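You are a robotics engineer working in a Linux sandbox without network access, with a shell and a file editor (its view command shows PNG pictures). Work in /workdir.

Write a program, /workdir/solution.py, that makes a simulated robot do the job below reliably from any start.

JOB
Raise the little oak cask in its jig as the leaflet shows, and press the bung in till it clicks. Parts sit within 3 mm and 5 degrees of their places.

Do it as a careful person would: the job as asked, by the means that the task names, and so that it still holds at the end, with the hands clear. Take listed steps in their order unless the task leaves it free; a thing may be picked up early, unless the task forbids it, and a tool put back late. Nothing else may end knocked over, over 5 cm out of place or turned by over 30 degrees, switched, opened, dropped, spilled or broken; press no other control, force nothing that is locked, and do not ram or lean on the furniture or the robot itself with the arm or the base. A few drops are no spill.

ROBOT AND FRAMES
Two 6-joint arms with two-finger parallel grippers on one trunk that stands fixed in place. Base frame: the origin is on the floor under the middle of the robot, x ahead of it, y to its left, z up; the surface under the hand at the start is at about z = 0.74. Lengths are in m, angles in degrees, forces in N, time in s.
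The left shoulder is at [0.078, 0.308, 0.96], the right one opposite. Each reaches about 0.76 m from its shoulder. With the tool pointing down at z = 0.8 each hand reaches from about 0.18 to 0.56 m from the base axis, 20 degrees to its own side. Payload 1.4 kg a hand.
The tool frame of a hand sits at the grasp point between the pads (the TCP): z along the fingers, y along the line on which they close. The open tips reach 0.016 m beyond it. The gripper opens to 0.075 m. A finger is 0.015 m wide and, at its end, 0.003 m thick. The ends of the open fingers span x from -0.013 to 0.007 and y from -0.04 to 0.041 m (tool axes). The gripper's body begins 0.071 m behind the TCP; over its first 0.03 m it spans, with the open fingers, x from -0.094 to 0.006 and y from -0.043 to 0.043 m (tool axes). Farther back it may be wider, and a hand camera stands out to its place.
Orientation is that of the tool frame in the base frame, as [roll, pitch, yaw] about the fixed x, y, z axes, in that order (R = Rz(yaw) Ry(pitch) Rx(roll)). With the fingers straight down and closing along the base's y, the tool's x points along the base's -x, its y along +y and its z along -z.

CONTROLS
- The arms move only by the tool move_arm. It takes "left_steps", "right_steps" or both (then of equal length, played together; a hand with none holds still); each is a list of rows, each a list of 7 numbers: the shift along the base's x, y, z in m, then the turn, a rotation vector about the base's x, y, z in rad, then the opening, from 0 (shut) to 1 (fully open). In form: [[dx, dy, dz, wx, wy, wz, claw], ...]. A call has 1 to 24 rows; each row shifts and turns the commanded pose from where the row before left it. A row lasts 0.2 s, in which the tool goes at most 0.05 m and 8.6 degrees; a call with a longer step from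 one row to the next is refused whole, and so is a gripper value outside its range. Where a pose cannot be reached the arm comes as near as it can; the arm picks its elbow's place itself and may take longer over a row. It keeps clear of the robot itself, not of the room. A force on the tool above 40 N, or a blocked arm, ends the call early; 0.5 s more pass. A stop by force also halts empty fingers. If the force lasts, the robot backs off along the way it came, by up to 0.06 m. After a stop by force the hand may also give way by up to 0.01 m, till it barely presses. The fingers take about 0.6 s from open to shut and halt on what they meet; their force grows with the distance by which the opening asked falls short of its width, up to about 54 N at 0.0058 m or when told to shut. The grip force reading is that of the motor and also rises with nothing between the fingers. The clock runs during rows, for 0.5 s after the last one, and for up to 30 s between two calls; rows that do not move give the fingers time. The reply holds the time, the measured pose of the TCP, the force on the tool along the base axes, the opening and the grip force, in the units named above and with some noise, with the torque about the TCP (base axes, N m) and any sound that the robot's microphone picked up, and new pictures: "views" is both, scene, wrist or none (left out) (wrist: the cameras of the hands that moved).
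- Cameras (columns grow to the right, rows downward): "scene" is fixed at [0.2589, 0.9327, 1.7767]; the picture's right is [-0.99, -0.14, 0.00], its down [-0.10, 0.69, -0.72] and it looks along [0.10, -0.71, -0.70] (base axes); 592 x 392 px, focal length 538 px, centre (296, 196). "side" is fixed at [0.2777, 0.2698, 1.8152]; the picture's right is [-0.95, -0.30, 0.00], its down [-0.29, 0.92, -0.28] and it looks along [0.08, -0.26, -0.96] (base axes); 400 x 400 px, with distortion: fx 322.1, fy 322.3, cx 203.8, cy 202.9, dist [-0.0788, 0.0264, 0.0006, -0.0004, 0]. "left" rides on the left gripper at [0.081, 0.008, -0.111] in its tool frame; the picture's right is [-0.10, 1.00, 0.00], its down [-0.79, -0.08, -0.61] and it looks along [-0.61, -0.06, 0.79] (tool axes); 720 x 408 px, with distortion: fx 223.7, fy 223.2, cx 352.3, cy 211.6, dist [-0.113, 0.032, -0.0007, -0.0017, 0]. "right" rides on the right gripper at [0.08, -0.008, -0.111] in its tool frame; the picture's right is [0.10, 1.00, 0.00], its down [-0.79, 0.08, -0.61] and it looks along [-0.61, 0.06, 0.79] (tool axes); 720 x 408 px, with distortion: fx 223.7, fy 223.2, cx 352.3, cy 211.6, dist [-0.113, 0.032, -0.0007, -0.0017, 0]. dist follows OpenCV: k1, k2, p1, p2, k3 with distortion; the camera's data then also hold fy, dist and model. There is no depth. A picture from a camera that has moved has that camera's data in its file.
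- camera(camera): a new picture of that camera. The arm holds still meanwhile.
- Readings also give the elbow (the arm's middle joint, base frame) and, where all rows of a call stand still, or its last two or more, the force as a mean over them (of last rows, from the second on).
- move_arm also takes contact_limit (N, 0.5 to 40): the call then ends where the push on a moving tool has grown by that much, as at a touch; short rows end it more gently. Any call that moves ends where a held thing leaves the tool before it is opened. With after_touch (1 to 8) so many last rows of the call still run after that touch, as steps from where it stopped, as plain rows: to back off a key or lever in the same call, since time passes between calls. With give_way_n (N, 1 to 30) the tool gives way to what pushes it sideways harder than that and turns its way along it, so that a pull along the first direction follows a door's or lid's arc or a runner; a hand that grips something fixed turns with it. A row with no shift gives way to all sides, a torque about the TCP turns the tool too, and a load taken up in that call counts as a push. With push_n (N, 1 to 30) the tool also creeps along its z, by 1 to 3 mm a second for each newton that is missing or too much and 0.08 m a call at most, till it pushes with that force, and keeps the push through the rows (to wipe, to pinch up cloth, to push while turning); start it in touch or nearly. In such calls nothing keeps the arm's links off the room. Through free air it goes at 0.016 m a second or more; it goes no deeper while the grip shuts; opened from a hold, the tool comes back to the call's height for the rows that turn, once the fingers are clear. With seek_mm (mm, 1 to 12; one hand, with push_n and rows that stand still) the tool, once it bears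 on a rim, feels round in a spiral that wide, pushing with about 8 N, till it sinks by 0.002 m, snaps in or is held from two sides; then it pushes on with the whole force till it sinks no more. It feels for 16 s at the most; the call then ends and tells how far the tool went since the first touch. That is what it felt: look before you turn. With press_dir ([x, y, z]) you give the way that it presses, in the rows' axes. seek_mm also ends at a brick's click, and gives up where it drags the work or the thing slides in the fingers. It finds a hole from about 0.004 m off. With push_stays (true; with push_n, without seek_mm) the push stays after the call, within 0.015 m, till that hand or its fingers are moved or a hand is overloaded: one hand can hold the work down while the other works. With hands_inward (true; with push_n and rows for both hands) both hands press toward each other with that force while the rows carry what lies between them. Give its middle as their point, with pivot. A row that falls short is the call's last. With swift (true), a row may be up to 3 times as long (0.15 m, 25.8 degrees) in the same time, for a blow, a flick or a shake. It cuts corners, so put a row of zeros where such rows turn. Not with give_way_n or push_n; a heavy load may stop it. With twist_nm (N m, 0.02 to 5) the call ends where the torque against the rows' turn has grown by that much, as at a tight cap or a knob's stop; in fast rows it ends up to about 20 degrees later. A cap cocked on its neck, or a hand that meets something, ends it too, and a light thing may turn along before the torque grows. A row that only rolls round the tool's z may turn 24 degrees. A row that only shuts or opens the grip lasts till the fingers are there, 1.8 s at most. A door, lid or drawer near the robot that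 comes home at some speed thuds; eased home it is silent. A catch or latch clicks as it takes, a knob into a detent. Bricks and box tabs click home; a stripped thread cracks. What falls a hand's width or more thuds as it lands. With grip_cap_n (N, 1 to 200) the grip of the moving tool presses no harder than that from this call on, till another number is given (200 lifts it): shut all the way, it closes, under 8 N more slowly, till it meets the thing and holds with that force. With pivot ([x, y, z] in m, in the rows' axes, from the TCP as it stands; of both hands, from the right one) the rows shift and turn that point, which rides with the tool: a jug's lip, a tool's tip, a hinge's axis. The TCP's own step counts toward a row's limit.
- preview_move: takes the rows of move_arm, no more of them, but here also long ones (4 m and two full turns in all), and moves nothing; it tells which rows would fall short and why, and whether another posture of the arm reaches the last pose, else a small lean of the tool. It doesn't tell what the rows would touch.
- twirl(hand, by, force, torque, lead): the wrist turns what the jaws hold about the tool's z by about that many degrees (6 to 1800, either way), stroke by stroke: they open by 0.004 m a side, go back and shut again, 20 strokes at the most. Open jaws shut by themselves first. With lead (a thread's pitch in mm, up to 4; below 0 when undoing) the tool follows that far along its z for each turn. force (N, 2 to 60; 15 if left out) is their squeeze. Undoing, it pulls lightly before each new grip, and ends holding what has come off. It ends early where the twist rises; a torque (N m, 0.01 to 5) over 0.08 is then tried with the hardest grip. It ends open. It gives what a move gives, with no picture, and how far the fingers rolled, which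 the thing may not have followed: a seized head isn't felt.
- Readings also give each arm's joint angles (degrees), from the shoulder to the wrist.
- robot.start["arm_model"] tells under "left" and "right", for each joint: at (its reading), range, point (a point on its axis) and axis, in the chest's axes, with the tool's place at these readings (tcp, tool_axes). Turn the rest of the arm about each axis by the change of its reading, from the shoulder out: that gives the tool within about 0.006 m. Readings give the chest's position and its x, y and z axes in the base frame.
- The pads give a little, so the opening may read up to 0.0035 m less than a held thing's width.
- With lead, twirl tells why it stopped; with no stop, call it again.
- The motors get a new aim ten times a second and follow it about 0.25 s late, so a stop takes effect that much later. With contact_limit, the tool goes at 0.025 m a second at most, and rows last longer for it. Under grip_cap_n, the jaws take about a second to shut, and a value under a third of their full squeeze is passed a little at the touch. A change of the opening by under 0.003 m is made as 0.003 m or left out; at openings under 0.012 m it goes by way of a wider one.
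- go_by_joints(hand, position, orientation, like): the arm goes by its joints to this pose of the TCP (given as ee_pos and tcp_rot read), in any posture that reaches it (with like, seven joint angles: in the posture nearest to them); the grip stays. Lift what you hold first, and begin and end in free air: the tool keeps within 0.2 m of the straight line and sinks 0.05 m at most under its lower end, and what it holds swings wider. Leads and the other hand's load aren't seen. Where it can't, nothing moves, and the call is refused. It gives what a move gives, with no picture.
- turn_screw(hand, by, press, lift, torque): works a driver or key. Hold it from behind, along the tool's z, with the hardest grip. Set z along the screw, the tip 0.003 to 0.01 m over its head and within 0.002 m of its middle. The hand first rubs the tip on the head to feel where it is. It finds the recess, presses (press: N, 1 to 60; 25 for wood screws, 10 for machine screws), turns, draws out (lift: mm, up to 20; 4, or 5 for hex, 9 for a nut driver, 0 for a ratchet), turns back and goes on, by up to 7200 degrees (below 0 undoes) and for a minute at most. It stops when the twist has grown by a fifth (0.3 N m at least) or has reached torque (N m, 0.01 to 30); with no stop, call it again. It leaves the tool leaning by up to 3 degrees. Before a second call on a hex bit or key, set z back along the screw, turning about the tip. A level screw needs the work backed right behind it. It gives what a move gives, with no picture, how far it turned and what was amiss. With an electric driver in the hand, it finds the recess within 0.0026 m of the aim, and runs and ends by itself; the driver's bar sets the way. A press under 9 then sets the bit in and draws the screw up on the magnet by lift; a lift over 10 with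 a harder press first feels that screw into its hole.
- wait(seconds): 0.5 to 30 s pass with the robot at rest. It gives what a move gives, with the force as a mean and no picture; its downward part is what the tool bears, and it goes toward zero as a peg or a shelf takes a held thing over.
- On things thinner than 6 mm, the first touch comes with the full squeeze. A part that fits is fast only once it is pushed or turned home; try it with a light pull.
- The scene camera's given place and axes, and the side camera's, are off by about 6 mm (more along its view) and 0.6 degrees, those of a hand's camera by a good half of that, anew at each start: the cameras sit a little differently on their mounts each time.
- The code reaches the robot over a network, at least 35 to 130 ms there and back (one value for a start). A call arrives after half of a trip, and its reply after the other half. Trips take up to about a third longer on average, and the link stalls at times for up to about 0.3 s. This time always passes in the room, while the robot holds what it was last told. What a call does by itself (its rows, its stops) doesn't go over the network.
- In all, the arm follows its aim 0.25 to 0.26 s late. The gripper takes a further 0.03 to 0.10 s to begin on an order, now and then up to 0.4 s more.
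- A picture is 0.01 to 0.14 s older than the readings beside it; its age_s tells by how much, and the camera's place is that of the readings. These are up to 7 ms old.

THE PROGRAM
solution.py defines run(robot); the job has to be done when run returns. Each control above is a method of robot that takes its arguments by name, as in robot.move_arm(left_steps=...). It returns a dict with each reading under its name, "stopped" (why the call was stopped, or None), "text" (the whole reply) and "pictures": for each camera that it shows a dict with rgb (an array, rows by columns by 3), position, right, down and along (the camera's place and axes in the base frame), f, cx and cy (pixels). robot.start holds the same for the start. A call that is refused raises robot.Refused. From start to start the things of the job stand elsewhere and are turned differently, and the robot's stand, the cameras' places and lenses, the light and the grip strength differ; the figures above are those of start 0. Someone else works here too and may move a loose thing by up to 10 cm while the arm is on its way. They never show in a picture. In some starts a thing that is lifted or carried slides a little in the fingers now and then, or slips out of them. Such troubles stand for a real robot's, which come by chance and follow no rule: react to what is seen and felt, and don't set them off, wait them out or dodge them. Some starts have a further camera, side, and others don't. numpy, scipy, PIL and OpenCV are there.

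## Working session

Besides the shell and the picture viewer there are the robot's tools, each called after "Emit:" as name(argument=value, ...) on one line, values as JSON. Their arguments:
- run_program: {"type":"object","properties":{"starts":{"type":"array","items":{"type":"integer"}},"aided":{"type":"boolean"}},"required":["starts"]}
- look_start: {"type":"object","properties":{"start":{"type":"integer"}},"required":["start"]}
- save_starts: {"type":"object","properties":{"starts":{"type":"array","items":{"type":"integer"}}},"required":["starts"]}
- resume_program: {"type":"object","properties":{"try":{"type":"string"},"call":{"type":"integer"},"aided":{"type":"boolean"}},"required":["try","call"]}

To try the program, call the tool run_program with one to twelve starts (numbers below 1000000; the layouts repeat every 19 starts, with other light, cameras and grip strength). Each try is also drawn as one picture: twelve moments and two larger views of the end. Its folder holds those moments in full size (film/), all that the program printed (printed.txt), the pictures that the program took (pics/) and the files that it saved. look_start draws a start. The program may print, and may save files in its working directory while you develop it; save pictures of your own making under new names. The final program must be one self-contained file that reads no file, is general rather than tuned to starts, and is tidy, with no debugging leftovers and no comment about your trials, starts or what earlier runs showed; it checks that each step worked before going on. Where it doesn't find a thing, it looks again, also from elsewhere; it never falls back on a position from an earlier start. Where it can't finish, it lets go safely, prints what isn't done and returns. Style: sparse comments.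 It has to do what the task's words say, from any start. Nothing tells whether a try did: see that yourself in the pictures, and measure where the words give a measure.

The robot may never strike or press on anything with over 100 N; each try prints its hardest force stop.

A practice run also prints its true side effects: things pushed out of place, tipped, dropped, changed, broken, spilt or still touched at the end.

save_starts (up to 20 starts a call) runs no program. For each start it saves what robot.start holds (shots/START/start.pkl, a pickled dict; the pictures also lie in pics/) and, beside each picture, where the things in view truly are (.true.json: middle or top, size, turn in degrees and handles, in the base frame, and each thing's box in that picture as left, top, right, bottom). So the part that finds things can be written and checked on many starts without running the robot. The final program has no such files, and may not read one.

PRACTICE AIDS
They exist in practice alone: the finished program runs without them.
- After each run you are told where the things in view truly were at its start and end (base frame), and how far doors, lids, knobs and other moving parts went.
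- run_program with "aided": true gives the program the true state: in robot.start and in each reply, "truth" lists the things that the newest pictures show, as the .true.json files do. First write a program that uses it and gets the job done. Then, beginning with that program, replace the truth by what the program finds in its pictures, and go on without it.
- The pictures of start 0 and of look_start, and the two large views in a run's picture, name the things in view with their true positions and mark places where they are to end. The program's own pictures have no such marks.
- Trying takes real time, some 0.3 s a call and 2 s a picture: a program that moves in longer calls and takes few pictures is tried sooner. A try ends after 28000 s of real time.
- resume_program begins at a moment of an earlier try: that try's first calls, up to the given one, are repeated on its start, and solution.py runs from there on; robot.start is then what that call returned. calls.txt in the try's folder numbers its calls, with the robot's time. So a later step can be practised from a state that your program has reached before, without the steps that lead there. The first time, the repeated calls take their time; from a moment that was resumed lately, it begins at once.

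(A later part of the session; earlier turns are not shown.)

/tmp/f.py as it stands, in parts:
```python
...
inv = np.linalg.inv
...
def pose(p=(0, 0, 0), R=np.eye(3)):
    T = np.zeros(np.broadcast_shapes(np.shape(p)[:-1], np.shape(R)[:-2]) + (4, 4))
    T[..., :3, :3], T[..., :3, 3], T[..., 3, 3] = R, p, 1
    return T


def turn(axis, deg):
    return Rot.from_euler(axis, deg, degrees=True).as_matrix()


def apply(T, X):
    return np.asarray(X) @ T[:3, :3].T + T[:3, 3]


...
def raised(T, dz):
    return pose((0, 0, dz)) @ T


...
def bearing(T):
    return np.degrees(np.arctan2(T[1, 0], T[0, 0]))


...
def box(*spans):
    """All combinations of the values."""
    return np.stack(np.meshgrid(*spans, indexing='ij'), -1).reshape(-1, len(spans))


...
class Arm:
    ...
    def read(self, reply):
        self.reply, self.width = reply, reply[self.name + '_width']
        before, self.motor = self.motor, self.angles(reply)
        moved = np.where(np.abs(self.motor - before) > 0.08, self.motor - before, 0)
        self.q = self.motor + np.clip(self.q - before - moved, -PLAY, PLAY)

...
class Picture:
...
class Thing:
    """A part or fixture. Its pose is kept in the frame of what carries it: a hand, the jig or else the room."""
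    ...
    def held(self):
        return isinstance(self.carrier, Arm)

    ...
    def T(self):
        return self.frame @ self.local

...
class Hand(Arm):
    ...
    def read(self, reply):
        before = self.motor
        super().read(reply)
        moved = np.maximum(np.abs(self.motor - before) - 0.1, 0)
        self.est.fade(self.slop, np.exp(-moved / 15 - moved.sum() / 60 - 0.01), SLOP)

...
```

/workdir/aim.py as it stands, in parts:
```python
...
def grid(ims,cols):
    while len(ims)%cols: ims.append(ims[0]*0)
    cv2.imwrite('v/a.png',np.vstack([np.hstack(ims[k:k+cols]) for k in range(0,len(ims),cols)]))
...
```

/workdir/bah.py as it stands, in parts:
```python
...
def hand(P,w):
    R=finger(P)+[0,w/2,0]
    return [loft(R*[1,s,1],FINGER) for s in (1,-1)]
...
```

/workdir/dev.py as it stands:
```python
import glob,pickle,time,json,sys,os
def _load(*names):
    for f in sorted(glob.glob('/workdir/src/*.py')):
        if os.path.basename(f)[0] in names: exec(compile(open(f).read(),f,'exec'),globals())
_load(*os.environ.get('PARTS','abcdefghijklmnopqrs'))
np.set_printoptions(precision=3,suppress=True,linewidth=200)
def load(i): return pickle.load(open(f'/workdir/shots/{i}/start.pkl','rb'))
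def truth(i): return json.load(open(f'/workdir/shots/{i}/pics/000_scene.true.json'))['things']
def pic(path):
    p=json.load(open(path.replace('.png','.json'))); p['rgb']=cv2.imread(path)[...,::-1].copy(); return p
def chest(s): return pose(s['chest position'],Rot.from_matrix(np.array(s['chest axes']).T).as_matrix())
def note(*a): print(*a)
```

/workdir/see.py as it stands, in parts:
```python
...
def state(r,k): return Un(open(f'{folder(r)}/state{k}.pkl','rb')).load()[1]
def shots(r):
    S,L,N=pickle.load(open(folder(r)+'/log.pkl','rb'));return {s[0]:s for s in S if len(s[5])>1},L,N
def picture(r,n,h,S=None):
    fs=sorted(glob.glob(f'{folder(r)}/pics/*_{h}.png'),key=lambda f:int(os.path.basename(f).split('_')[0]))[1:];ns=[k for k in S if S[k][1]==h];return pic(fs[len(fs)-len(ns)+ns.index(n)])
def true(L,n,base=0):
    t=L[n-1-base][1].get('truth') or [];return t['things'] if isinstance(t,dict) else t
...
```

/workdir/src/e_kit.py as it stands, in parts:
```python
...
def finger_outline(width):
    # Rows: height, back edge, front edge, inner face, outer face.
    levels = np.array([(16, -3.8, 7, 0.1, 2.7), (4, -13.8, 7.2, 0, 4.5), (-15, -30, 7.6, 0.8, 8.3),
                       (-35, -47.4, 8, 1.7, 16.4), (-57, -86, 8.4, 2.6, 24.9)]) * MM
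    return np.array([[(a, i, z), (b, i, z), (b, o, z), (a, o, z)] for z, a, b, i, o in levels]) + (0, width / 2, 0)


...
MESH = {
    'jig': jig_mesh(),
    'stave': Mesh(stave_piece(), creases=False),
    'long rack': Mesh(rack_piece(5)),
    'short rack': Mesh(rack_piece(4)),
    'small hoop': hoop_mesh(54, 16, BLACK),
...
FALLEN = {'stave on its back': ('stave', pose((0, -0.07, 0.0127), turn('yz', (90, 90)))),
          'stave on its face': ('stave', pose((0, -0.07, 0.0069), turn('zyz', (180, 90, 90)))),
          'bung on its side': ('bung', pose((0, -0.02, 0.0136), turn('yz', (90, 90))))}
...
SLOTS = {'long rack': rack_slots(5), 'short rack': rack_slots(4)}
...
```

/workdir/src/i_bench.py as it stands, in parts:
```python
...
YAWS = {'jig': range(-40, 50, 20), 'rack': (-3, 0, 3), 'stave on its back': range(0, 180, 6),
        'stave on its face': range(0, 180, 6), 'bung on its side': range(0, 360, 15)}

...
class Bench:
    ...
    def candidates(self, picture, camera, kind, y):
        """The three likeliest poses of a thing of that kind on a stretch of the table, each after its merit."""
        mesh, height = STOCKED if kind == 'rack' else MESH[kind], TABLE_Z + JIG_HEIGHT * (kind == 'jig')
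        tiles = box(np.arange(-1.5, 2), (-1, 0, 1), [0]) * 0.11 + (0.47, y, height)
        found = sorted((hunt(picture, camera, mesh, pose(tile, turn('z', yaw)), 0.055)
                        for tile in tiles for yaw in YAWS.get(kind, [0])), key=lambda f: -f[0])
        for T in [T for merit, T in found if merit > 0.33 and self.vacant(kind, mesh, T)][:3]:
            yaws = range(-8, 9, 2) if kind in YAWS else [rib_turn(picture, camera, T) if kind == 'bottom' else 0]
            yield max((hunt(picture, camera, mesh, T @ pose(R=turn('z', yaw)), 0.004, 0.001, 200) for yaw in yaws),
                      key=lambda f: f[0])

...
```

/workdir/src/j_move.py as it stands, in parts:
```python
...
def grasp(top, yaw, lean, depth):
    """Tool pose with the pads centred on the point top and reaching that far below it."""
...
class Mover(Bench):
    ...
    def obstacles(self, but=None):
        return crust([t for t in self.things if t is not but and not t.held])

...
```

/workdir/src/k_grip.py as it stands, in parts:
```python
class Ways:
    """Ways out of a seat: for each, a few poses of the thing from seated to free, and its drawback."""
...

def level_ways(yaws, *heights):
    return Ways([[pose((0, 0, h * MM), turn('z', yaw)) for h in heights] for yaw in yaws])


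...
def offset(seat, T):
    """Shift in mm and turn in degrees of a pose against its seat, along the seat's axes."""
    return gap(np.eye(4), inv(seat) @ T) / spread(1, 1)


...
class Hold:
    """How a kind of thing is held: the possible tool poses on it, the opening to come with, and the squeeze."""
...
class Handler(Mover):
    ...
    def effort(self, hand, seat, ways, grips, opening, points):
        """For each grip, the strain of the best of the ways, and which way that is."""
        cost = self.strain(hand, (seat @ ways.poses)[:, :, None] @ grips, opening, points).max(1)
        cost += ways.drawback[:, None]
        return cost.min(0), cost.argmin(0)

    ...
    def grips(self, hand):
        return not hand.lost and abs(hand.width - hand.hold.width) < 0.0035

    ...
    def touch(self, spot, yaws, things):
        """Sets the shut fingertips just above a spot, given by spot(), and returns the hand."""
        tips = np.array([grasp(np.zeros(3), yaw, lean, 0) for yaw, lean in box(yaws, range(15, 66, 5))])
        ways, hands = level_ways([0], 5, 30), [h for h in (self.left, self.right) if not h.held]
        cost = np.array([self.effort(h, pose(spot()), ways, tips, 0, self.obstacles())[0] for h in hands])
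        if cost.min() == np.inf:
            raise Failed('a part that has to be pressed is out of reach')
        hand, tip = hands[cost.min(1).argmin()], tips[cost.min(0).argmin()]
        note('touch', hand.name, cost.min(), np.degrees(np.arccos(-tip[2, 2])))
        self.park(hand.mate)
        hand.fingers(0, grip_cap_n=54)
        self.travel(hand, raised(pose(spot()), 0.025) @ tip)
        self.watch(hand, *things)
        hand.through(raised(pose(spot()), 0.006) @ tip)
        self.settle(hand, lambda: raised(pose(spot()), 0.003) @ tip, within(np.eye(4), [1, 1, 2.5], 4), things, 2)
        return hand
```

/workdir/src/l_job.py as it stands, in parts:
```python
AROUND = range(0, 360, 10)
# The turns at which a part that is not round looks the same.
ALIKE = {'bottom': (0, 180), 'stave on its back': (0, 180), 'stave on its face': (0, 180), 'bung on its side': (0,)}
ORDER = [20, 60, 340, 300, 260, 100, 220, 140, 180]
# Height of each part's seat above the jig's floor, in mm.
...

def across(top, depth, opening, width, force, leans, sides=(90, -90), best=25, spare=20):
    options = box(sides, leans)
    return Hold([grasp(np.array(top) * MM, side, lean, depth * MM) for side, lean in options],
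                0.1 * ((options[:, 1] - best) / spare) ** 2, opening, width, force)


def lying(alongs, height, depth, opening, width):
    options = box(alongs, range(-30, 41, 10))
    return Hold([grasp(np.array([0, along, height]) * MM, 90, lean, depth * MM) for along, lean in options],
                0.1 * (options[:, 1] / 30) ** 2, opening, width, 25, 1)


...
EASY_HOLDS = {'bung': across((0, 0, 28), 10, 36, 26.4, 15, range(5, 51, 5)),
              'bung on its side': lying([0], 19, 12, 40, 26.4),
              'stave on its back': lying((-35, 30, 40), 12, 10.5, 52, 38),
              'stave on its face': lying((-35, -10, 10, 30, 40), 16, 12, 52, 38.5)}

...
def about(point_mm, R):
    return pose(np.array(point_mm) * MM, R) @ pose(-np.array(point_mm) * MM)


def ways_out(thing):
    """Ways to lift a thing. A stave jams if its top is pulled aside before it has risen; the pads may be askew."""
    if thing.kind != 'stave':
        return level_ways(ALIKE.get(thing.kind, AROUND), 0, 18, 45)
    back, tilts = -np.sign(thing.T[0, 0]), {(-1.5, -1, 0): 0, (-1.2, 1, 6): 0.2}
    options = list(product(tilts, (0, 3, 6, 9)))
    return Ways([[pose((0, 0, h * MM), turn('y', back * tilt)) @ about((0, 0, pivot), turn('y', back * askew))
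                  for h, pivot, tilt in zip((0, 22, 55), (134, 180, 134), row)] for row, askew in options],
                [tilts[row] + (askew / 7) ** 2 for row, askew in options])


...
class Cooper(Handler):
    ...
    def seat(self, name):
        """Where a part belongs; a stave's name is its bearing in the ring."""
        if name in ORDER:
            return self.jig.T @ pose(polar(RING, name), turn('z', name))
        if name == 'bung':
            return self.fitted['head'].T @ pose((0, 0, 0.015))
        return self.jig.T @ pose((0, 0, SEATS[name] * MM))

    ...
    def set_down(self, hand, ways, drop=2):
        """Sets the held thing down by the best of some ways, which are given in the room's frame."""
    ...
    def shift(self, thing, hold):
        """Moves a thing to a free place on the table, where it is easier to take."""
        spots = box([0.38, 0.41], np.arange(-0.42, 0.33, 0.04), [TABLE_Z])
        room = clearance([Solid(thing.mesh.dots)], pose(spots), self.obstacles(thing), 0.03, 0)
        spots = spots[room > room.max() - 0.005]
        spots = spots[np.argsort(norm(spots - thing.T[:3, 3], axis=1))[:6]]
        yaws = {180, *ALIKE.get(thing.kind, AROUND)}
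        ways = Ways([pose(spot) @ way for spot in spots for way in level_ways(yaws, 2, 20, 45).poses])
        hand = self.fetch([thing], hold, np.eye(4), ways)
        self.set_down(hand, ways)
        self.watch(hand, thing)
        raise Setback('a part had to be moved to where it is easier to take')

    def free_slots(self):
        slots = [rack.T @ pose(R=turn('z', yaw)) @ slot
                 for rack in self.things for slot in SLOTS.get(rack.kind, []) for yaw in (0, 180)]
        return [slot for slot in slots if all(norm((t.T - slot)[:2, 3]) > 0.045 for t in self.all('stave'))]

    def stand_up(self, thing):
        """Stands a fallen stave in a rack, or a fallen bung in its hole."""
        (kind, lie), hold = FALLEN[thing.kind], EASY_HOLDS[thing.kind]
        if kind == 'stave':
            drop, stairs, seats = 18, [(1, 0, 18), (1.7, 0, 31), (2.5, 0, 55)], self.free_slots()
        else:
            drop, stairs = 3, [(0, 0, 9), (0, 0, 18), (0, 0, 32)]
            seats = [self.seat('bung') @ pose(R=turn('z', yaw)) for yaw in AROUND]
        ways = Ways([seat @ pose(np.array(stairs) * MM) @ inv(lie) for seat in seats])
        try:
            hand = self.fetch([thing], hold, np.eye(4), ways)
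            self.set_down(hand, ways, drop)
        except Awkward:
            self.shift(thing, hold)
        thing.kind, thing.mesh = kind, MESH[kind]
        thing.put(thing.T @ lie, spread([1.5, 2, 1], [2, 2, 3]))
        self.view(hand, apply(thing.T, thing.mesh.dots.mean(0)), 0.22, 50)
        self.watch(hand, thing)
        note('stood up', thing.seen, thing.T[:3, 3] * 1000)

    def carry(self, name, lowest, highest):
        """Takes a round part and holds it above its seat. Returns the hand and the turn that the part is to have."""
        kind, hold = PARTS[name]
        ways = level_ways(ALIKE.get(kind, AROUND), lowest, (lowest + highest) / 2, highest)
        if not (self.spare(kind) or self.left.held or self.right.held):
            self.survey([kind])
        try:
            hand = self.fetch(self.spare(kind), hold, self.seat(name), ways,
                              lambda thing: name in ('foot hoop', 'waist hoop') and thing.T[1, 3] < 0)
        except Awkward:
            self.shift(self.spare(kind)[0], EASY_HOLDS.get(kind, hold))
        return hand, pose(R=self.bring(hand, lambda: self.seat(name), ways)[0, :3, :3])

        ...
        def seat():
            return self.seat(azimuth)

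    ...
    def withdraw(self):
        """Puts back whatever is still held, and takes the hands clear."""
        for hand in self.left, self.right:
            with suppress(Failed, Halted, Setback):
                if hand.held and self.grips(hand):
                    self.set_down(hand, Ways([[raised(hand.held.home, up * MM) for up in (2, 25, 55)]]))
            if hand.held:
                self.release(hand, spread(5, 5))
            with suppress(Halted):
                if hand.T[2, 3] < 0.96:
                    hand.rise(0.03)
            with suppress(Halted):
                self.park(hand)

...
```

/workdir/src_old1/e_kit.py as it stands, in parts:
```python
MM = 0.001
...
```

View /workdir/v/a.png

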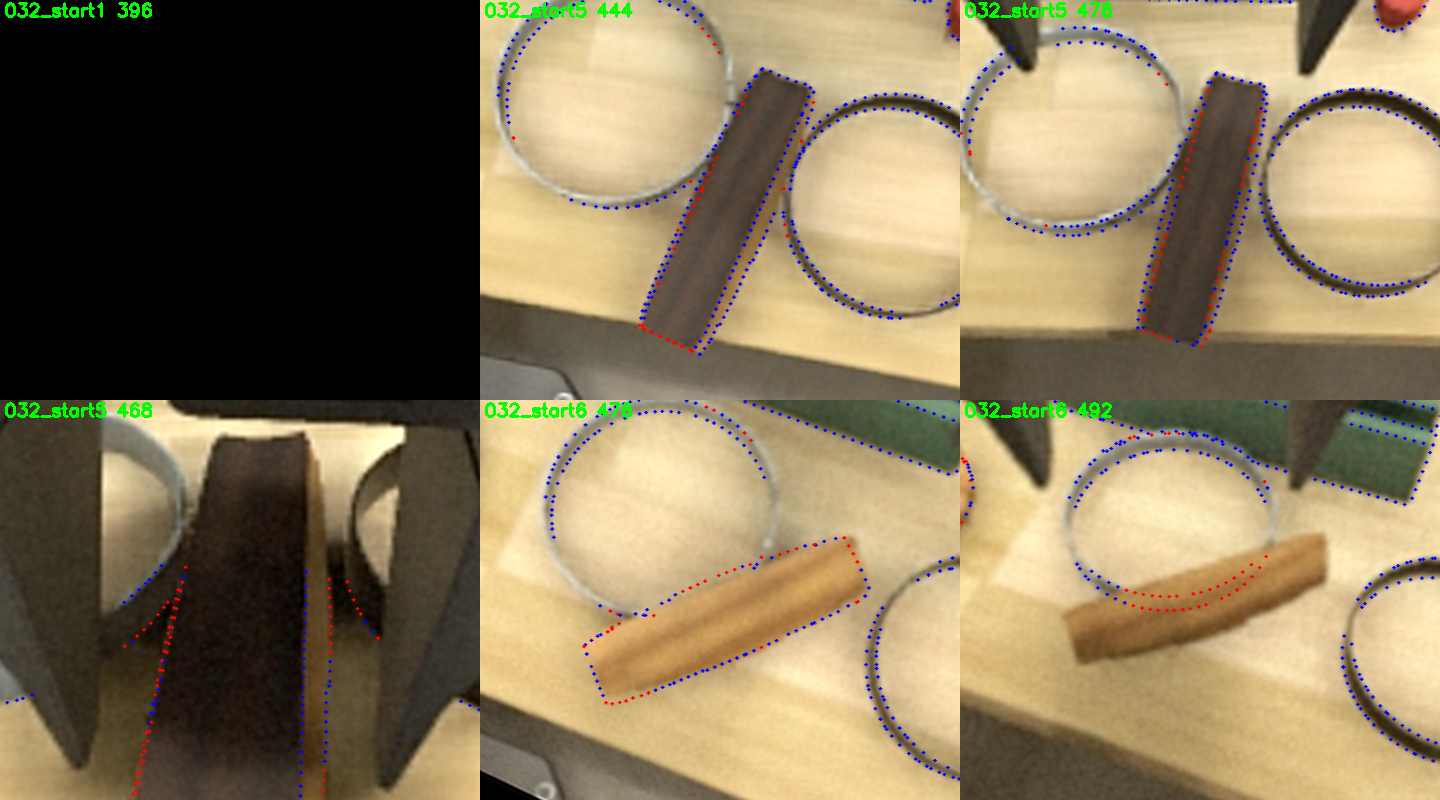

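```bash
cd /workdir; export OMP_NUM_THREADS=1; python3 - <<'EOF'
from see import *
np.set_printoptions(precision=1,suppress=True,linewidth=250)
for r in sorted(glob.glob('runs/03[12]_*')):
    r=r[5:];S,L,N=pickle.load(open(f'runs/{r}/log.pkl','rb'));S={s[0]:s for s in S if len(s[5])>1}
    for n in N:
        if n[1]=='grip' and n[2] in FALLEN:
            k=max(k for k in S if k<n[0]);s=S[k];t=[t for t in s[5] if t[0] in FALLEN][0];h=s[1];rep=L[n[0]-3][1]
            x=[x for x in true(L,k) if 'stave' in x['name'] and x['centre'][2]<.8]
            tip=apply(s[3],finger_outline(.052)[0,:2]);
            print(r,n[0],n[2][-4:],h,'w',n[4],'tool in stave',apply(inv(t[1]),s[3][:3,3])*1000,'est',offset(np.eye(4),t[1])[:3],offset(pose(R=turn('z',bearing(t[1]))),t[1])[3:5],'seen %.2f'%t[2],'z read-est %.1f'%(L[k-1][1][h+'_ee_pos'][2]*1000-s[3][2,3]*1000),'tip %.1f'%(tip[:,2].min()*1000),x and (x[0]['centre'],x[0]['tilt']))
EOF
```

```text
031_start5 167 back left w 0.0372 tool in stave [ 0.5 38.9 18.2] est [363.8 234.9 739.6] [ 0.9 -5.1] seen 0.92 z read-est 2.2 tip 739.8 ([0.362, 0.238, 0.75], 88)
031_start5 325 face left w 0.0372 tool in stave [-0.6 37.5 21.2] est [437.9 117.  739.7] [-1.4 -0.7] seen 0.95 z read-est 2.8 tip 743.3 ([0.435, 0.121, 0.75], 90)
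031_start5 429 back right w 0.0345 tool in stave [ -0.1 -38.5  17.8] est [ 427.7 -317.   751.5] [2.7 6.9] seen 0.95 z read-est 9.3 tip 748.3 ([0.426, -0.317, 0.762], 92)
031_start5 444 back right w 0.035 tool in stave [  0.1 -37.1  18. ] est [ 428.5 -317.1  751.2] [3.2 6.9] seen 0.95 z read-est 9.5 tip 747.8 ([0.427, -0.317, 0.762], 92)
031_start6 180 back left w 0.0372 tool in stave [-0.3 37.9 19. ] est [356.7 355.4 740. ] [2.2 4.8] seen 0.86 z read-est -0.1 tip 741.5 ([0.356, 0.358, 0.75], 88)
031_start6 208 back left w 0.0372 tool in stave [ -0.1 -38.3  18.2] est [380.2 220.  740.6] [-1.   4.6] seen 0.90 z read-est -3.1 tip 741.0 ([0.381, 0.223, 0.75], 88)
031_start6 444 back right w 0.035 tool in stave [-0.6  9.4 18.1] est [376.9 112.3 740.8] [-1.6  4.8] seen 0.78 z read-est 6.0 tip 744.6 ([0.378, 0.116, 0.75], 92)
032_start1 185 back left w 0.0362 tool in stave [ 1.4 37.3 20.2] est [380.  370.3 739.3] [-2.3 -4. ] seen 0.88 z read-est 2.3 tip 741.6 ([0.381, 0.372, 0.75], 92)
032_start1 225 back left w 0.0372 tool in stave [ 1.3 37.8 20. ] est [379.7 219.3 739.4] [-2.2 -3.9] seen 0.82 z read-est 1.1 tip 741.4 ([0.383, 0.219, 0.75], 92)
032_start1 347 face left w 0.0398 tool in stave [-0.2 13.2 17.7] est [368.2 261.8 742. ] [0.3 0.3] seen 0.79 z read-est -2.1 tip 743.4 ([0.37, 0.261, 0.75], 90)
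032_start12 167 face left w 0.0373 tool in stave [-0.7 36.7 19.9] est [378.3 351.6 740.1] [-0.4 -0.6] seen 0.98 z read-est 4.9 tip 743.5 ([0.384, 0.35, 0.75], 90)
032_start12 303 face left w 0.0375 tool in stave [  0.1 -27.6  20.1] est [370.8 320.1 740.9] [1.6 0.2] seen 0.88 z read-est 0.0 tip 743.8 ([0.377, 0.32, 0.75], 90)
032_start12 332 face left w 0.0373 tool in stave [ 0.6 36.5 20.4] est [379.7 220.1 740.1] [-0.7 -0.5] seen 0.87 z read-est -1.8 tip 743.9 ([0.386, 0.221, 0.75], 90)
032_start12 441 face right w 0.0389 tool in stave [  0.6 -36.3  22.5] est [ 369.5 -335.7  740. ] [ 0.8 -0.5] seen 0.90 z read-est 4.3 tip 744.6 ([0.378, -0.336, 0.75], 90)
032_start12 471 back right w 0.0373 tool in stave [ 2.2 38.6 18.1] est [ 357.2 -333.   739.6] [-0.6 -5.8] seen 0.75 z read-est 0.3 tip 741.4 ([0.365, -0.334, 0.75], 92)
032_start12 506 back left w 0.037 tool in stave [  2.7 -29.2  17.5] est [379.7  60.6 740. ] [-1.1 -4.8] seen 0.87 z read-est -1.4 tip 741.9 ([0.386, 0.061, 0.75], 88)
032_start28 159 back left w 0.0373 tool in stave [-1.4 39.  15. ] est [375.  255.3 740.6] [2.8 4.6] seen 0.83 z read-est 2.8 tip 741.6 ([0.37, 0.256, 0.75], 88)
032_start28 195 back left w 0.0373 tool in stave [  2.2 -38.9  16.9] est [380.3 259.8 740.1] [-1.1 -4.5] seen 0.82 z read-est 5.0 tip 741.3 ([0.375, 0.26, 0.75], 88)
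032_start28 334 face left w 0.0396 tool in stave [ 0.1 -6.1 20.7] est [397.9 109.5 740.2] [1.2 1.6] seen 0.83 z read-est 8.6 tip 744.4 ([0.393, 0.11, 0.75], 90)
032_start28 451 back right w 0.0373 tool in stave [-0.9 26.3 13. ] est [ 408.3 -261.9  744.8] [-0.5  4.5] seen 0.86 z read-est 3.2 tip 741.7 ([0.405, -0.261, 0.755], 90)
032_start28 599 back left w 0.0373 tool in stave [  1.6 -27.7  16.7] est [372.2 173.3 740.5] [-0.8 -5.4] seen 0.91 z read-est 1.6 tip 741.6 ([0.367, 0.173, 0.75], 92)
032_start5 168 face left w 0.0365 tool in stave [ 2.4 39.9 21. ] est [416.7 297.2 736.6] [ 3.5 -5. ] seen 0.69 z read-est 2.6 tip 744.0 ([0.412, 0.3, 0.75], 92)
032_start5 208 back left w 0.037 tool in stave [  1.  -39.1  17.4] est [380.2 220.5 739.8] [-0.7 -4.6] seen 0.85 z read-est 2.8 tip 741.1 ([0.374, 0.225, 0.75], 92)
032_start5 340 face left w 0.0372 tool in stave [-0.2 36.8 21.5] est [362.5  43.8 740.4] [-1.5 -0.7] seen 0.93 z read-est 3.0 tip 744.4 ([0.359, 0.047, 0.75], 90)
032_start5 455 back right w 0.037 tool in stave [ -0.8 -26.2  18.7] est [ 364.4 -312.6  739.3] [2.4 5. ] seen 0.83 z read-est 7.9 tip 741.0 ([0.36, -0.31, 0.75], 88)
032_start5 471 back right w 0.032 tool in stave [-2.1 38.7 17.3] est [ 363.3 -308.1  739.2] [2.1 5.1] seen 0.64 z read-est 7.5 tip 741.9 ([0.358, -0.306, 0.75], 88)
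032_start5 516 back right w 0.0325 tool in stave [ 1.  37.7 18.2] est [ 364.7 -308.   739.7] [-0.9 -5. ] seen 0.78 z read-est 7.3 tip 741.3 ([0.359, -0.307, 0.75], 92)
032_start5 530 back right w 0.0318 tool in stave [ 1.8 37.9 18.5] est [ 366.4 -307.8  739.7] [-1.  -5.2] seen 0.76 z read-est 7.5 tip 741.7 ([0.361, -0.307, 0.75], 92)
032_start5 544 back right w 0.0318 tool in stave [ 1.4 38.3 18.2] est [ 368.4 -307.8  739.7] [-1.  -5.3] seen 0.79 z read-est 7.5 tip 741.3 ([0.363, -0.307, 0.75], 92)
032_start5 558 back right w 0.032 tool in stave [ 1.2 37.9 18.4] est [ 370.1 -307.8  739.6] [-0.8 -5.3] seen 0.81 z read-est 7.4 tip 741.5 ([0.364, -0.307, 0.75], 92)
032_start5 572 back right w 0.0315 tool in stave [ 1.8 38.  18.6] est [ 371.5 -308.1  739.7] [-1.1 -5.5] seen 0.80 z read-est 7.7 tip 741.7 ([0.366, -0.307, 0.75], 92)
032_start6 201 back left w 0.0374 tool in stave [  1.7 -28.6  16.9] est [369.7 322.  740.5] [-0.4 -5.5] seen 0.87 z read-est 2.0 tip 741.2 ([0.37, 0.325, 0.75], 92)
032_start6 321 back left w 0.0372 tool in stave [-1.4 38.1 16.1] est [399.9  73.9 740.6] [2.  4.5] seen 0.82 z read-est 3.3 tip 741.9 ([0.402, 0.079, 0.75], 88)
032_start6 354 back left w 0.036 tool in stave [ 0.6 37.8 19.2] est [380.4  60.1 740.3] [-2.5 -4.7] seen 0.92 z read-est 7.8 tip 741.6 ([0.383, 0.064, 0.75], 88)
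032_start6 485 face right w 0.0189 tool in stave [ 8.2 -7.1 19.4] est [ 372.7 -311.7  738.7] [ -0.7 -23.6] seen 0.80 z read-est 0.2 tip 743.4 ([0.373, -0.312, 0.756], 90)
```

```bash
cd /workdir; export OMP_NUM_THREADS=1; python3 - <<'EOF'
from see import *
ims=[]
for r,n,at in ('032_start1',397,(.332,.044,.75)),('032_start1',399,(.332,.044,.75)),('032_start1',401,(.332,.044,.75)):
    S,L,N=shots(r);n=max(k for k in S if k<=n);s=S[n];p=picture(r,n,s[1],S)
    im=p['rgb'][...,::-1].copy();cv2.putText(im,f'{r} {n}',(4,16),0,.6,(0,255,0),2);ims.append(im)
    print(r,n,[x for x in true(L,n) if 'stave' in x['name'] and x['centre'][2]<.8])
grid(ims,2)
EOF
sed -n '/^397 /,$p' runs/032_start1/notes.txt | cut -c1-170 | head -5
```

```text
032_start1 396 []
032_start1 399 []
032_start1 399 []
397 candidates ['0.32 back 612 96 100', '0.43 back 672 -64 78', '0.35 back 448 -101 27', '0.67 face 333 42 119', '0.70 face 335 41 117', '0.59 face 614 166 88']
399 candidates ['0.63 face 336 45 122', '0.62 face 332 42 120', '0.62 face 348 52 122']
401 candidates ['0.49 back 688 -83 63', '0.35 back 680 -80 62', '0.33 back 602 58 80', '0.78 face 333 40 117', '0.78 face 333 40 117', '0.65 face 606 69 80']
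404 candidates ['0.54 back 677 -3 114', '0.50 back 686 -5 104', '0.53 back 684 0 110', '0.93 face 605 -212 78', '0.94 face 608 -213 78', '0.93 face 605 -212 78']
406 candidates ['0.42 back 597 -377 53', '0.36 back 603 -367 78', '0.91 face 609 -162 102', '0.97 face 609 -240 94', '0.96 face 611 -162 102']
```

View /workdir/v/a.png

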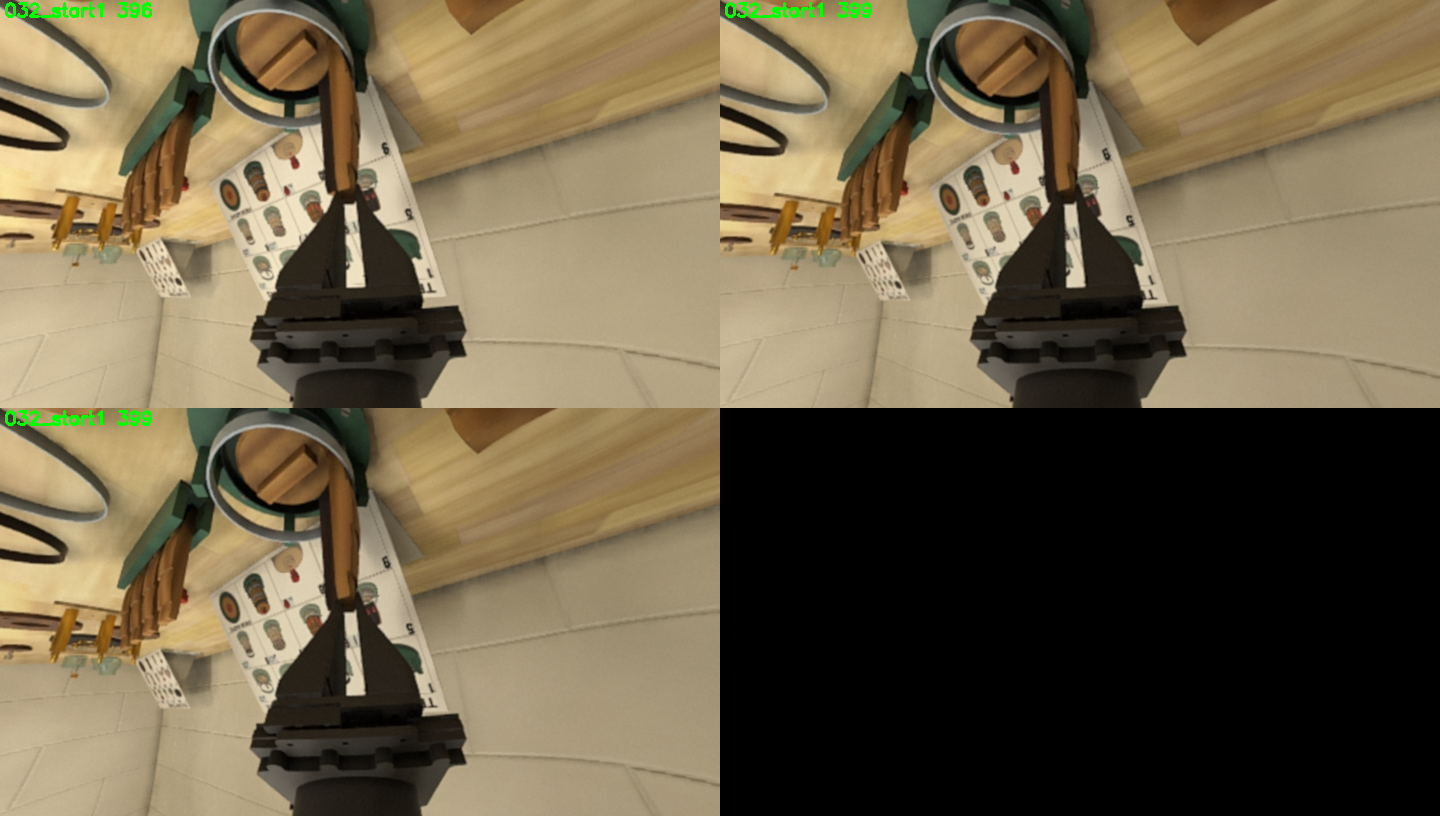

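```bash
cd /workdir; export OMP_NUM_THREADS=1; ls runs/032_start1/pics | grep png | sort -n | tail -60 | tr '\n' ' '; sed -n 390,402p runs/032_start1/calls.txt | cut -c1-150
```

```text
403_left.png 407_left.png 409_left.png 411_left.png 412_left.png 418_left.png 425_left.png 428_left.png 430_left.png 432_left.png 437_left.png 446_left.png 448_left.png 450_left.png 453_left.png 456_right.png 458_right.png 461_right.png 463_left.png 465_left.png 468_left.png 471_right.png 473_right.png 476_right.png 479_left.png 481_left.png 484_left.png 487_right.png 489_right.png 491_right.png 494_left.png 496_left.png 500_left.png 504_left.png 506_left.png 508_left.png 511_right.png 514_right.png 516_right.png 518_left.png 520_left.png 523_left.png 526_right.png 528_right.png 530_right.png 534_left.png 536_left.png 538_left.png 541_right.png 544_right.png 546_right.png 548_left.png 550_left.png 552_left.png 556_right.png 558_right.png 560_right.png 563_left.png 565_left.png 568_left.png 390 749.5 s move_arm
391 750.3 s move_arm
392 751.5 s move_arm
393 754.1 s move_arm
394 758.1 s move_arm
395 758.9 s move_arm
396 763.6 s move_arm
397 764.5 s move_arm
398 776.5 s move_arm
399 777.3 s move_arm
400 791.1 s move_arm
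401 791.9 s move_arm
402 806.9 s move_arm
```

```bash
cd /workdir; export OMP_NUM_THREADS=1; python3 - <<'EOF'
import cv2,numpy as np
ims=[cv2.imread(f'runs/032_start1/pics/{n}_left.png') for n in (448,450,453,465)]
cv2.imwrite('v/a.png',np.vstack([np.hstack(ims[:2]),np.hstack(ims[2:])]))
EOF
```

```text
(no output)
```

View /workdir/v/a.png

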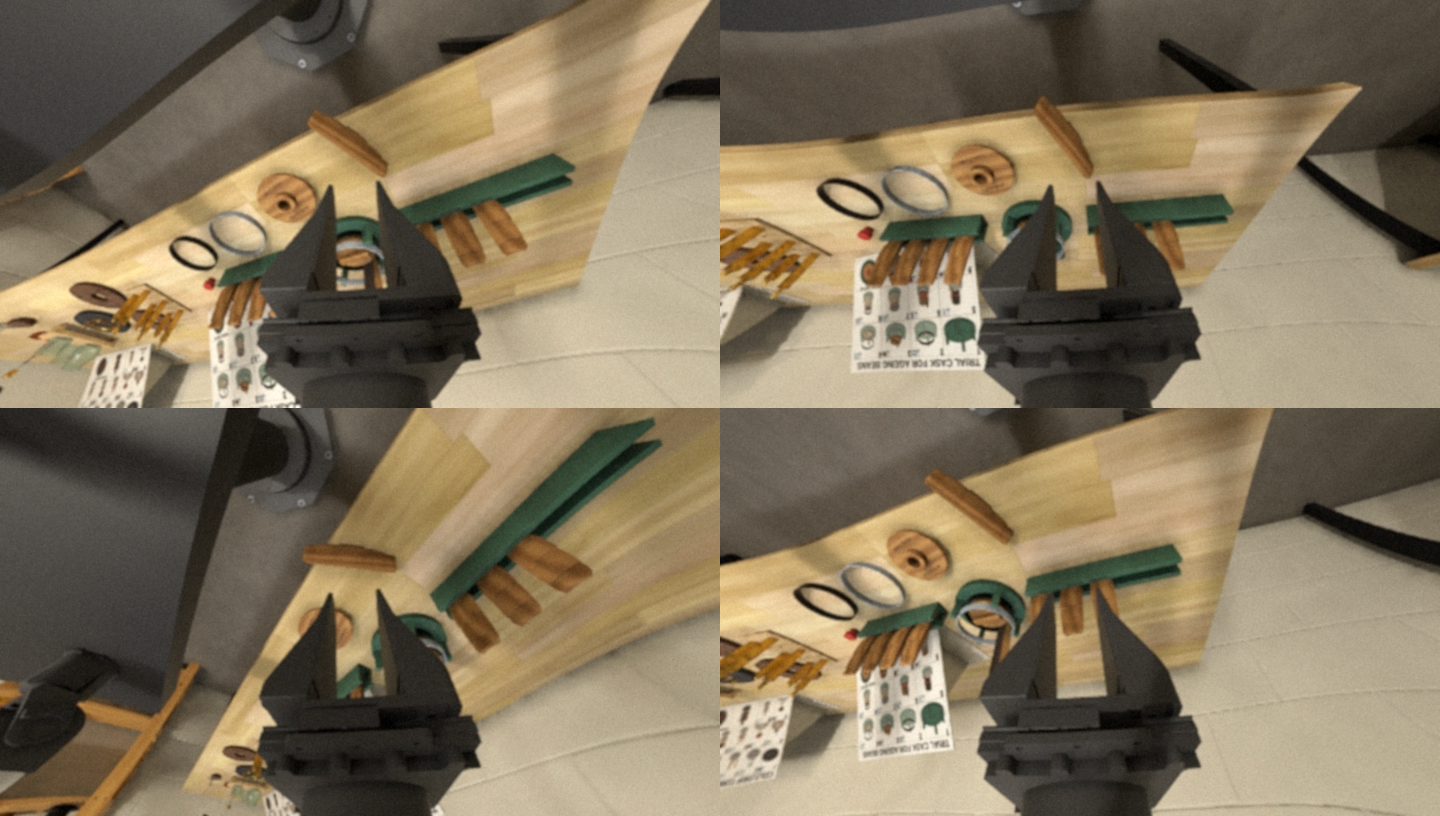

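```bash
cd /workdir; export OMP_NUM_THREADS=1; python3 - <<'EOF'
def sub(f,a,b,n=1):
    s=open(f).read();assert s.count(a)==n,(f,a,s.count(a));open(f,'w').write(s.replace(a,b))
K,J,B,E='src/k_grip.py','src/l_job.py','src/i_bench.py','src/e_kit.py'
sub(E,'''          'bung on its side':''','''          'stave on its side': ('stave', pose((0, -0.07, 0.016), turn('zx', (200, -90)))),
          'bung on its side':''')
sub(B,'''        'stave on its face': range(0, 180, 6), 'bung on its side': range(0, 360, 15)}''','''        'stave on its face': range(0, 180, 6), 'stave on its side': range(0, 360, 6),
        'bung on its side': range(0, 360, 15)}''')
sub(B,"tiles = box(np.arange(-1.5, 2), (-1, 0, 1), [0])","tiles = box(np.arange(-1.5, 1 if 'stave' in kind else 2), (-1, 0, 1), [0])")
sub(K,'''def level_ways(yaws, *heights):
    return Ways([[pose((0, 0, h * MM), turn('z', yaw)) for h in heights] for yaw in yaws])
''','''def spins(*yaws):
    return [pose(R=turn('z', yaw)) for yaw in yaws]


def level_ways(poses, *heights):
    return Ways([[raised(T, h * MM) for h in heights] for T in poses])
''')
sub(K,"level_ways([0], 5, 30)","level_ways(spins(0), 5, 30)")
sub(J,'''AROUND = range(0, 360, 10)
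# The turns at which a part that is not round looks the same.
ALIKE = {'bottom': (0, 180), 'stave on its back': (0, 180), 'stave on its face': (0, 180), 'bung on its side': (0,)}
''','''AROUND = spins(*range(0, 360, 10))
''')
sub(J,'''def across(top, depth, opening, width, force, leans, sides=(90, -90), best=25, spare=20):
    options = box(sides, leans)
    return Hold([grasp(np.array(top) * MM, side, lean, depth * MM) for side, lean in options],''','''def across(top, depth, opening, width, force, leans, sides=(90, -90), best=25, spare=20, lie=np.eye(4)):
    options = box(sides, leans)
    return Hold([lie @ grasp(np.array(top) * MM, side, lean, depth * MM) for side, lean in options],''')
sub(J,'''              'stave on its face': lying((-35, -10, 10, 30, 40), 16, 12, 52, 38.5)}''','''              'stave on its face': lying((-35, -10, 10, 30, 40), 16, 12, 52, 38.5),
              'stave on its side': across((-0.6, 0, 140), 13, 24, 8.7, 35, range(40, 76, 5), best=55,
                                          lie=FALLEN['stave on its side'][1])}''')
sub(J,'''def ways_out(thing):''','''def alike(kind):
    """The motions after which a thing of that kind looks the same."""
    if kind in FALLEN:
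        whole, lie = FALLEN[kind]
        return spins(0) + [lie @ about((0, 0, 70), turn('x', 180)) @ inv(lie)] * (whole == 'stave')
    return {'bottom': spins(0, 180), 'stave': spins(0)}.get(kind, AROUND)


def ways_out(thing):''')
sub(J,"level_ways(ALIKE.get(thing.kind, AROUND), 0, 18, 45)","level_ways(alike(thing.kind), 0, 18, 45)")
sub(J,'''        yaws = {180, *ALIKE.get(thing.kind, AROUND)}
        ways = Ways([pose(spot) @ way for spot in spots for way in level_ways(yaws, 2, 20, 45).poses])
''','''        ways = level_ways([a @ b @ c for a, b, c in product(pose(spots), spins(0, 180), alike(thing.kind))], 2, 20, 45)
''')
sub(J,"seats = [self.seat('bung') @ pose(R=turn('z', yaw)) for yaw in AROUND]","seats = self.seat('bung') @ AROUND")
sub(J,"level_ways(ALIKE.get(kind, AROUND), lowest","level_ways(alike(kind), lowest")
sub(J,'''        slots = [rack.T @ pose(R=turn('z', yaw)) @ slot
                 for rack in self.things for slot in SLOTS.get(rack.kind, []) for yaw in (0, 180)]
''','''        slots = [t.T @ spin @ slot for t in self.things for slot in SLOTS.get(t.kind, []) for spin in spins(0, 180)]
''')
sub(J,"self.set_down(hand, Ways([[raised(hand.held.home, up * MM) for up in (2, 25, 55)]]))","self.set_down(hand, level_ways(hand.held.home @ alike(hand.held.kind), 2, 25, 55))")
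EOF
cat t35.py; python3 -c "
from dev import *
m=MESH['stave on its side'];print(m.V.min(0),m.V.max(0),alike('stave on its side'),alike('stave on its back'))
s=alike('stave on its side')[1];print(np.abs(np.sort(apply(s,m.V),0)-np.sort(m.V,0)).max())"
```

```text
from see import *
import time,copy
np.set_printoptions(precision=2,suppress=True,linewidth=220)
job=state('030_start31',99);job.lost=None
st=min(job.all('stave'),key=lambda t:abs(t.T[1,3]-.26));job.things.remove(st)
print(job.jig.T[:3,3],len(job.free_slots()))
def best(thing,hold,yaws,ways):
    out=[]
    for hand in job.left,job.right:
        pl,w=job.effort(hand,np.eye(4),ways,hold.grips,hold.opening,job.obstacles(thing));ta=job.effort(hand,thing.T,level_ways(yaws,0,18,45),hold.grips,hold.opening,job.obstacles(thing))[0]
        c=pl+ta+hold.drawback;k=c.argmin();g=hold.grips[k]
        out.append('%s %.2f (%.2f+%.2f) along %d lean %d'%(hand.name,c[k],ta[k],pl[k],g[1,3]*1000,np.degrees(np.arcsin(g[1,2]))) if c[k]<9 else '-')
    return out,pl
for form in 'stave on its back','stave on its face':
    kind,lie=FALLEN[form];hold=EASY_HOLDS[form]
    ways=Ways([s@pose(np.array([(1,0,18),(1.7,0,31),(2.5,0,55)])*MM)@inv(lie) for s in job.free_slots()])
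    print(job.effort(job.left,np.eye(4),ways,hold.grips,hold.opening,job.obstacles())[0].reshape(5,-1))
    for x,y,yaw in (.415,.263,79),(.41,.26,0),(.38,.2,0),(.38,.06,0),(.41,.15,45),(.41,.15,135),(.6,.2,90),(.58,.2,0):
        t=Thing(job.est,form,pose((x,y,.74),turn('z',yaw)),np.zeros(6));t0=time.time()
        sp=Ways([pose((.38,yy,.74))@w for yy in(.1,.2,.3) for w in level_ways((0,180),2,20,45).poses])
        print(form,x,y,yaw,best(t,hold,(0,180),ways)[0],'shift',best(t,hold,(0,180),sp)[0],round(time.time()-t0,1))
job=state('030_start36',16);form='bung on its side';hold=EASY_HOLDS[form];lie=FALLEN[form][1]
ways=Ways([job.seat('bung')@pose(R=turn('z',a))@pose(np.array([(0,0,9),(0,0,18),(0,0,32)])*MM)@inv(lie) for a in AROUND])
print(job.effort(job.right,np.eye(4),ways,hold.grips,hold.opening,job.obstacles())[0])
for x,y,yaw in (.5,-.45,0),(.5,-.45,90),(.5,-.45,180),(.5,-.45,270),(.58,-.45,270),(.41,-.3,0),(.41,-.3,180),(.6,-.45,90):
    t=Thing(job.est,form,pose((x,y,.74),turn('z',yaw)),np.zeros(6))
    sp=Ways([pose((.38,yy,.74))@w for yy in(-.42,-.3) for w in level_ways((0,180),2,20,45).poses])
    print(form,x,y,yaw,best(t,hold,(0,),ways)[0],'shift',best(t,hold,(0,),sp)[0])
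[-0.016 -0.07  -0.   ] [0.011 0.07  0.038] [array([[1., 0., 0., 0.],
       [0., 1., 0., 0.],
       [0., 0., 1., 0.],
       [0., 0., 0., 1.]]), array([[ 0.766,  0.   , -0.643,  0.01 ],
       [ 0.   , -1.   ,  0.   , -0.   ],
       [-0.643, -0.   , -0.766,  0.028],
       [ 0.   ,  0.   ,  0.   ,  1.   ]])] [array([[1., 0., 0., 0.],
       [0., 1., 0., 0.],
       [0., 0., 1., 0.],
       [0., 0., 0., 1.]]), array([[-1.,  0.,  0.,  0.],
       [-0., -1., -0.,  0.],
       [-0., -0.,  1.,  0.],
       [ 0.,  0.,  0.,  1.]])]
5.551115123125783e-17
```

```bash
cd /workdir; export OMP_NUM_THREADS=1; cat > t40.py <<'EOF'
from see import *
import time
np.set_printoptions(precision=2,suppress=True,linewidth=220)
job=state('032_start1',99);S,L,N=pickle.load(open('runs/032_start1/log.pkl','rb'))
cam={s[0]:s[2] for s in S}
for n,f in (397,448),(399,450),(401,453):
    p=Picture(pic(f'runs/032_start1/pics/{f}_left.png'));t0=time.time()
    print(n,['%.2f %s %d %d %d'%(m,k[-4:],*T[:2,3]*1000,bearing(T)) for k in FALLEN if 'stave' in k for m,T in job.candidates(p,cam[n],k,.06)],time.time()-t0)
def best(thing,hold,ways):
    out=[]
    for hand in job.left,job.right:
        pl,w=job.effort(hand,np.eye(4),ways,hold.grips,hold.opening,job.obstacles(thing));ta=job.effort(hand,thing.T,ways_out(thing),hold.grips,hold.opening,job.obstacles(thing))[0]
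        c=pl+ta+hold.drawback;k=c.argmin();g=hold.grips[k]
        out.append('%s %.2f (%.2f+%.2f) k %d'%(hand.name,c[k],ta[k],pl[k],k) if c[k]<9 else '-')
    return out,pl
form='stave on its side';kind,lie=FALLEN[form];hold=EASY_HOLDS[form]
ways=Ways([s@pose(np.array([(1,0,18),(1.7,0,31),(2.5,0,55)])*MM)@inv(lie) for s in job.free_slots()])
print(job.effort(job.left,np.eye(4),ways,hold.grips,hold.opening,job.obstacles())[0].reshape(2,-1))
for x,y,yaw in (.332,.044,117),(.332,.044,297),(.415,.263,79),(.41,.26,0),(.38,.2,0),(.38,.2,180),(.38,.06,0),(.41,.15,45),(.41,.15,135),(.41,.15,225),(.40,.15,270),(.40,.3,315):
    t=Thing(job.est,form,pose((x,y,.74),turn('z',yaw)),np.zeros(6));t0=time.time()
    sp=level_ways([a@b@c for a,b,c in product([pose((.38,yy,.74)) for yy in(.1,.2,.3)],spins(0,180),alike(form))],2,20,45)
    print(form,x,y,yaw,best(t,hold,ways)[0],'shift',best(t,hold,sp)[0],round(time.time()-t0,1))
EOF
python3 t40.py
```

```text
397 ['0.37 back 447 -100 27', '0.68 face 334 43 119', '0.69 face 335 42 117', '0.69 face 335 42 117', '0.92 side 333 42 -63', '0.92 side 333 42 -64', '0.65 side 356 53 -68'] 14.743335962295532
399 ['0.63 face 336 45 119', '0.64 face 334 45 122', '0.63 face 336 45 120', '0.87 side 334 43 -64', '0.86 side 334 43 -63', '0.65 side 357 53 -68'] 13.946030616760254
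401 ['0.79 face 332 42 119', '0.79 face 332 42 120', '0.77 face 331 40 117', '0.92 side 332 42 -64', '0.92 side 332 42 -63', '0.62 side 356 53 -68'] 14.495741128921509
[[ inf  inf  inf  inf  inf  inf  inf 1.02]
 [ inf  inf  inf  inf  inf  inf  inf  inf]]
stave on its side 0.332 0.044 117 ['-', '-'] shift ['-', '-'] 0.1
stave on its side 0.332 0.044 297 ['-', '-'] shift ['-', '-'] 0.1
stave on its side 0.415 0.263 79 ['-', '-'] shift ['-', '-'] 0.1
stave on its side 0.41 0.26 0 ['-', '-'] shift ['-', '-'] 0.1
stave on its side 0.38 0.2 0 ['-', '-'] shift ['-', '-'] 0.1
stave on its side 0.38 0.2 180 ['-', '-'] shift ['-', '-'] 0.1
stave on its side 0.38 0.06 0 ['-', '-'] shift ['-', '-'] 0.1
stave on its side 0.41 0.15 45 ['-', '-'] shift ['-', '-'] 0.1
stave on its side 0.41 0.15 135 ['-', '-'] shift ['-', '-'] 0.2
stave on its side 0.41 0.15 225 ['-', '-'] shift ['-', '-'] 0.1
stave on its side 0.4 0.15 270 ['-', '-'] shift ['-', '-'] 0.1
stave on its side 0.4 0.3 315 ['-', '-'] shift ['-', '-'] 0.1
```

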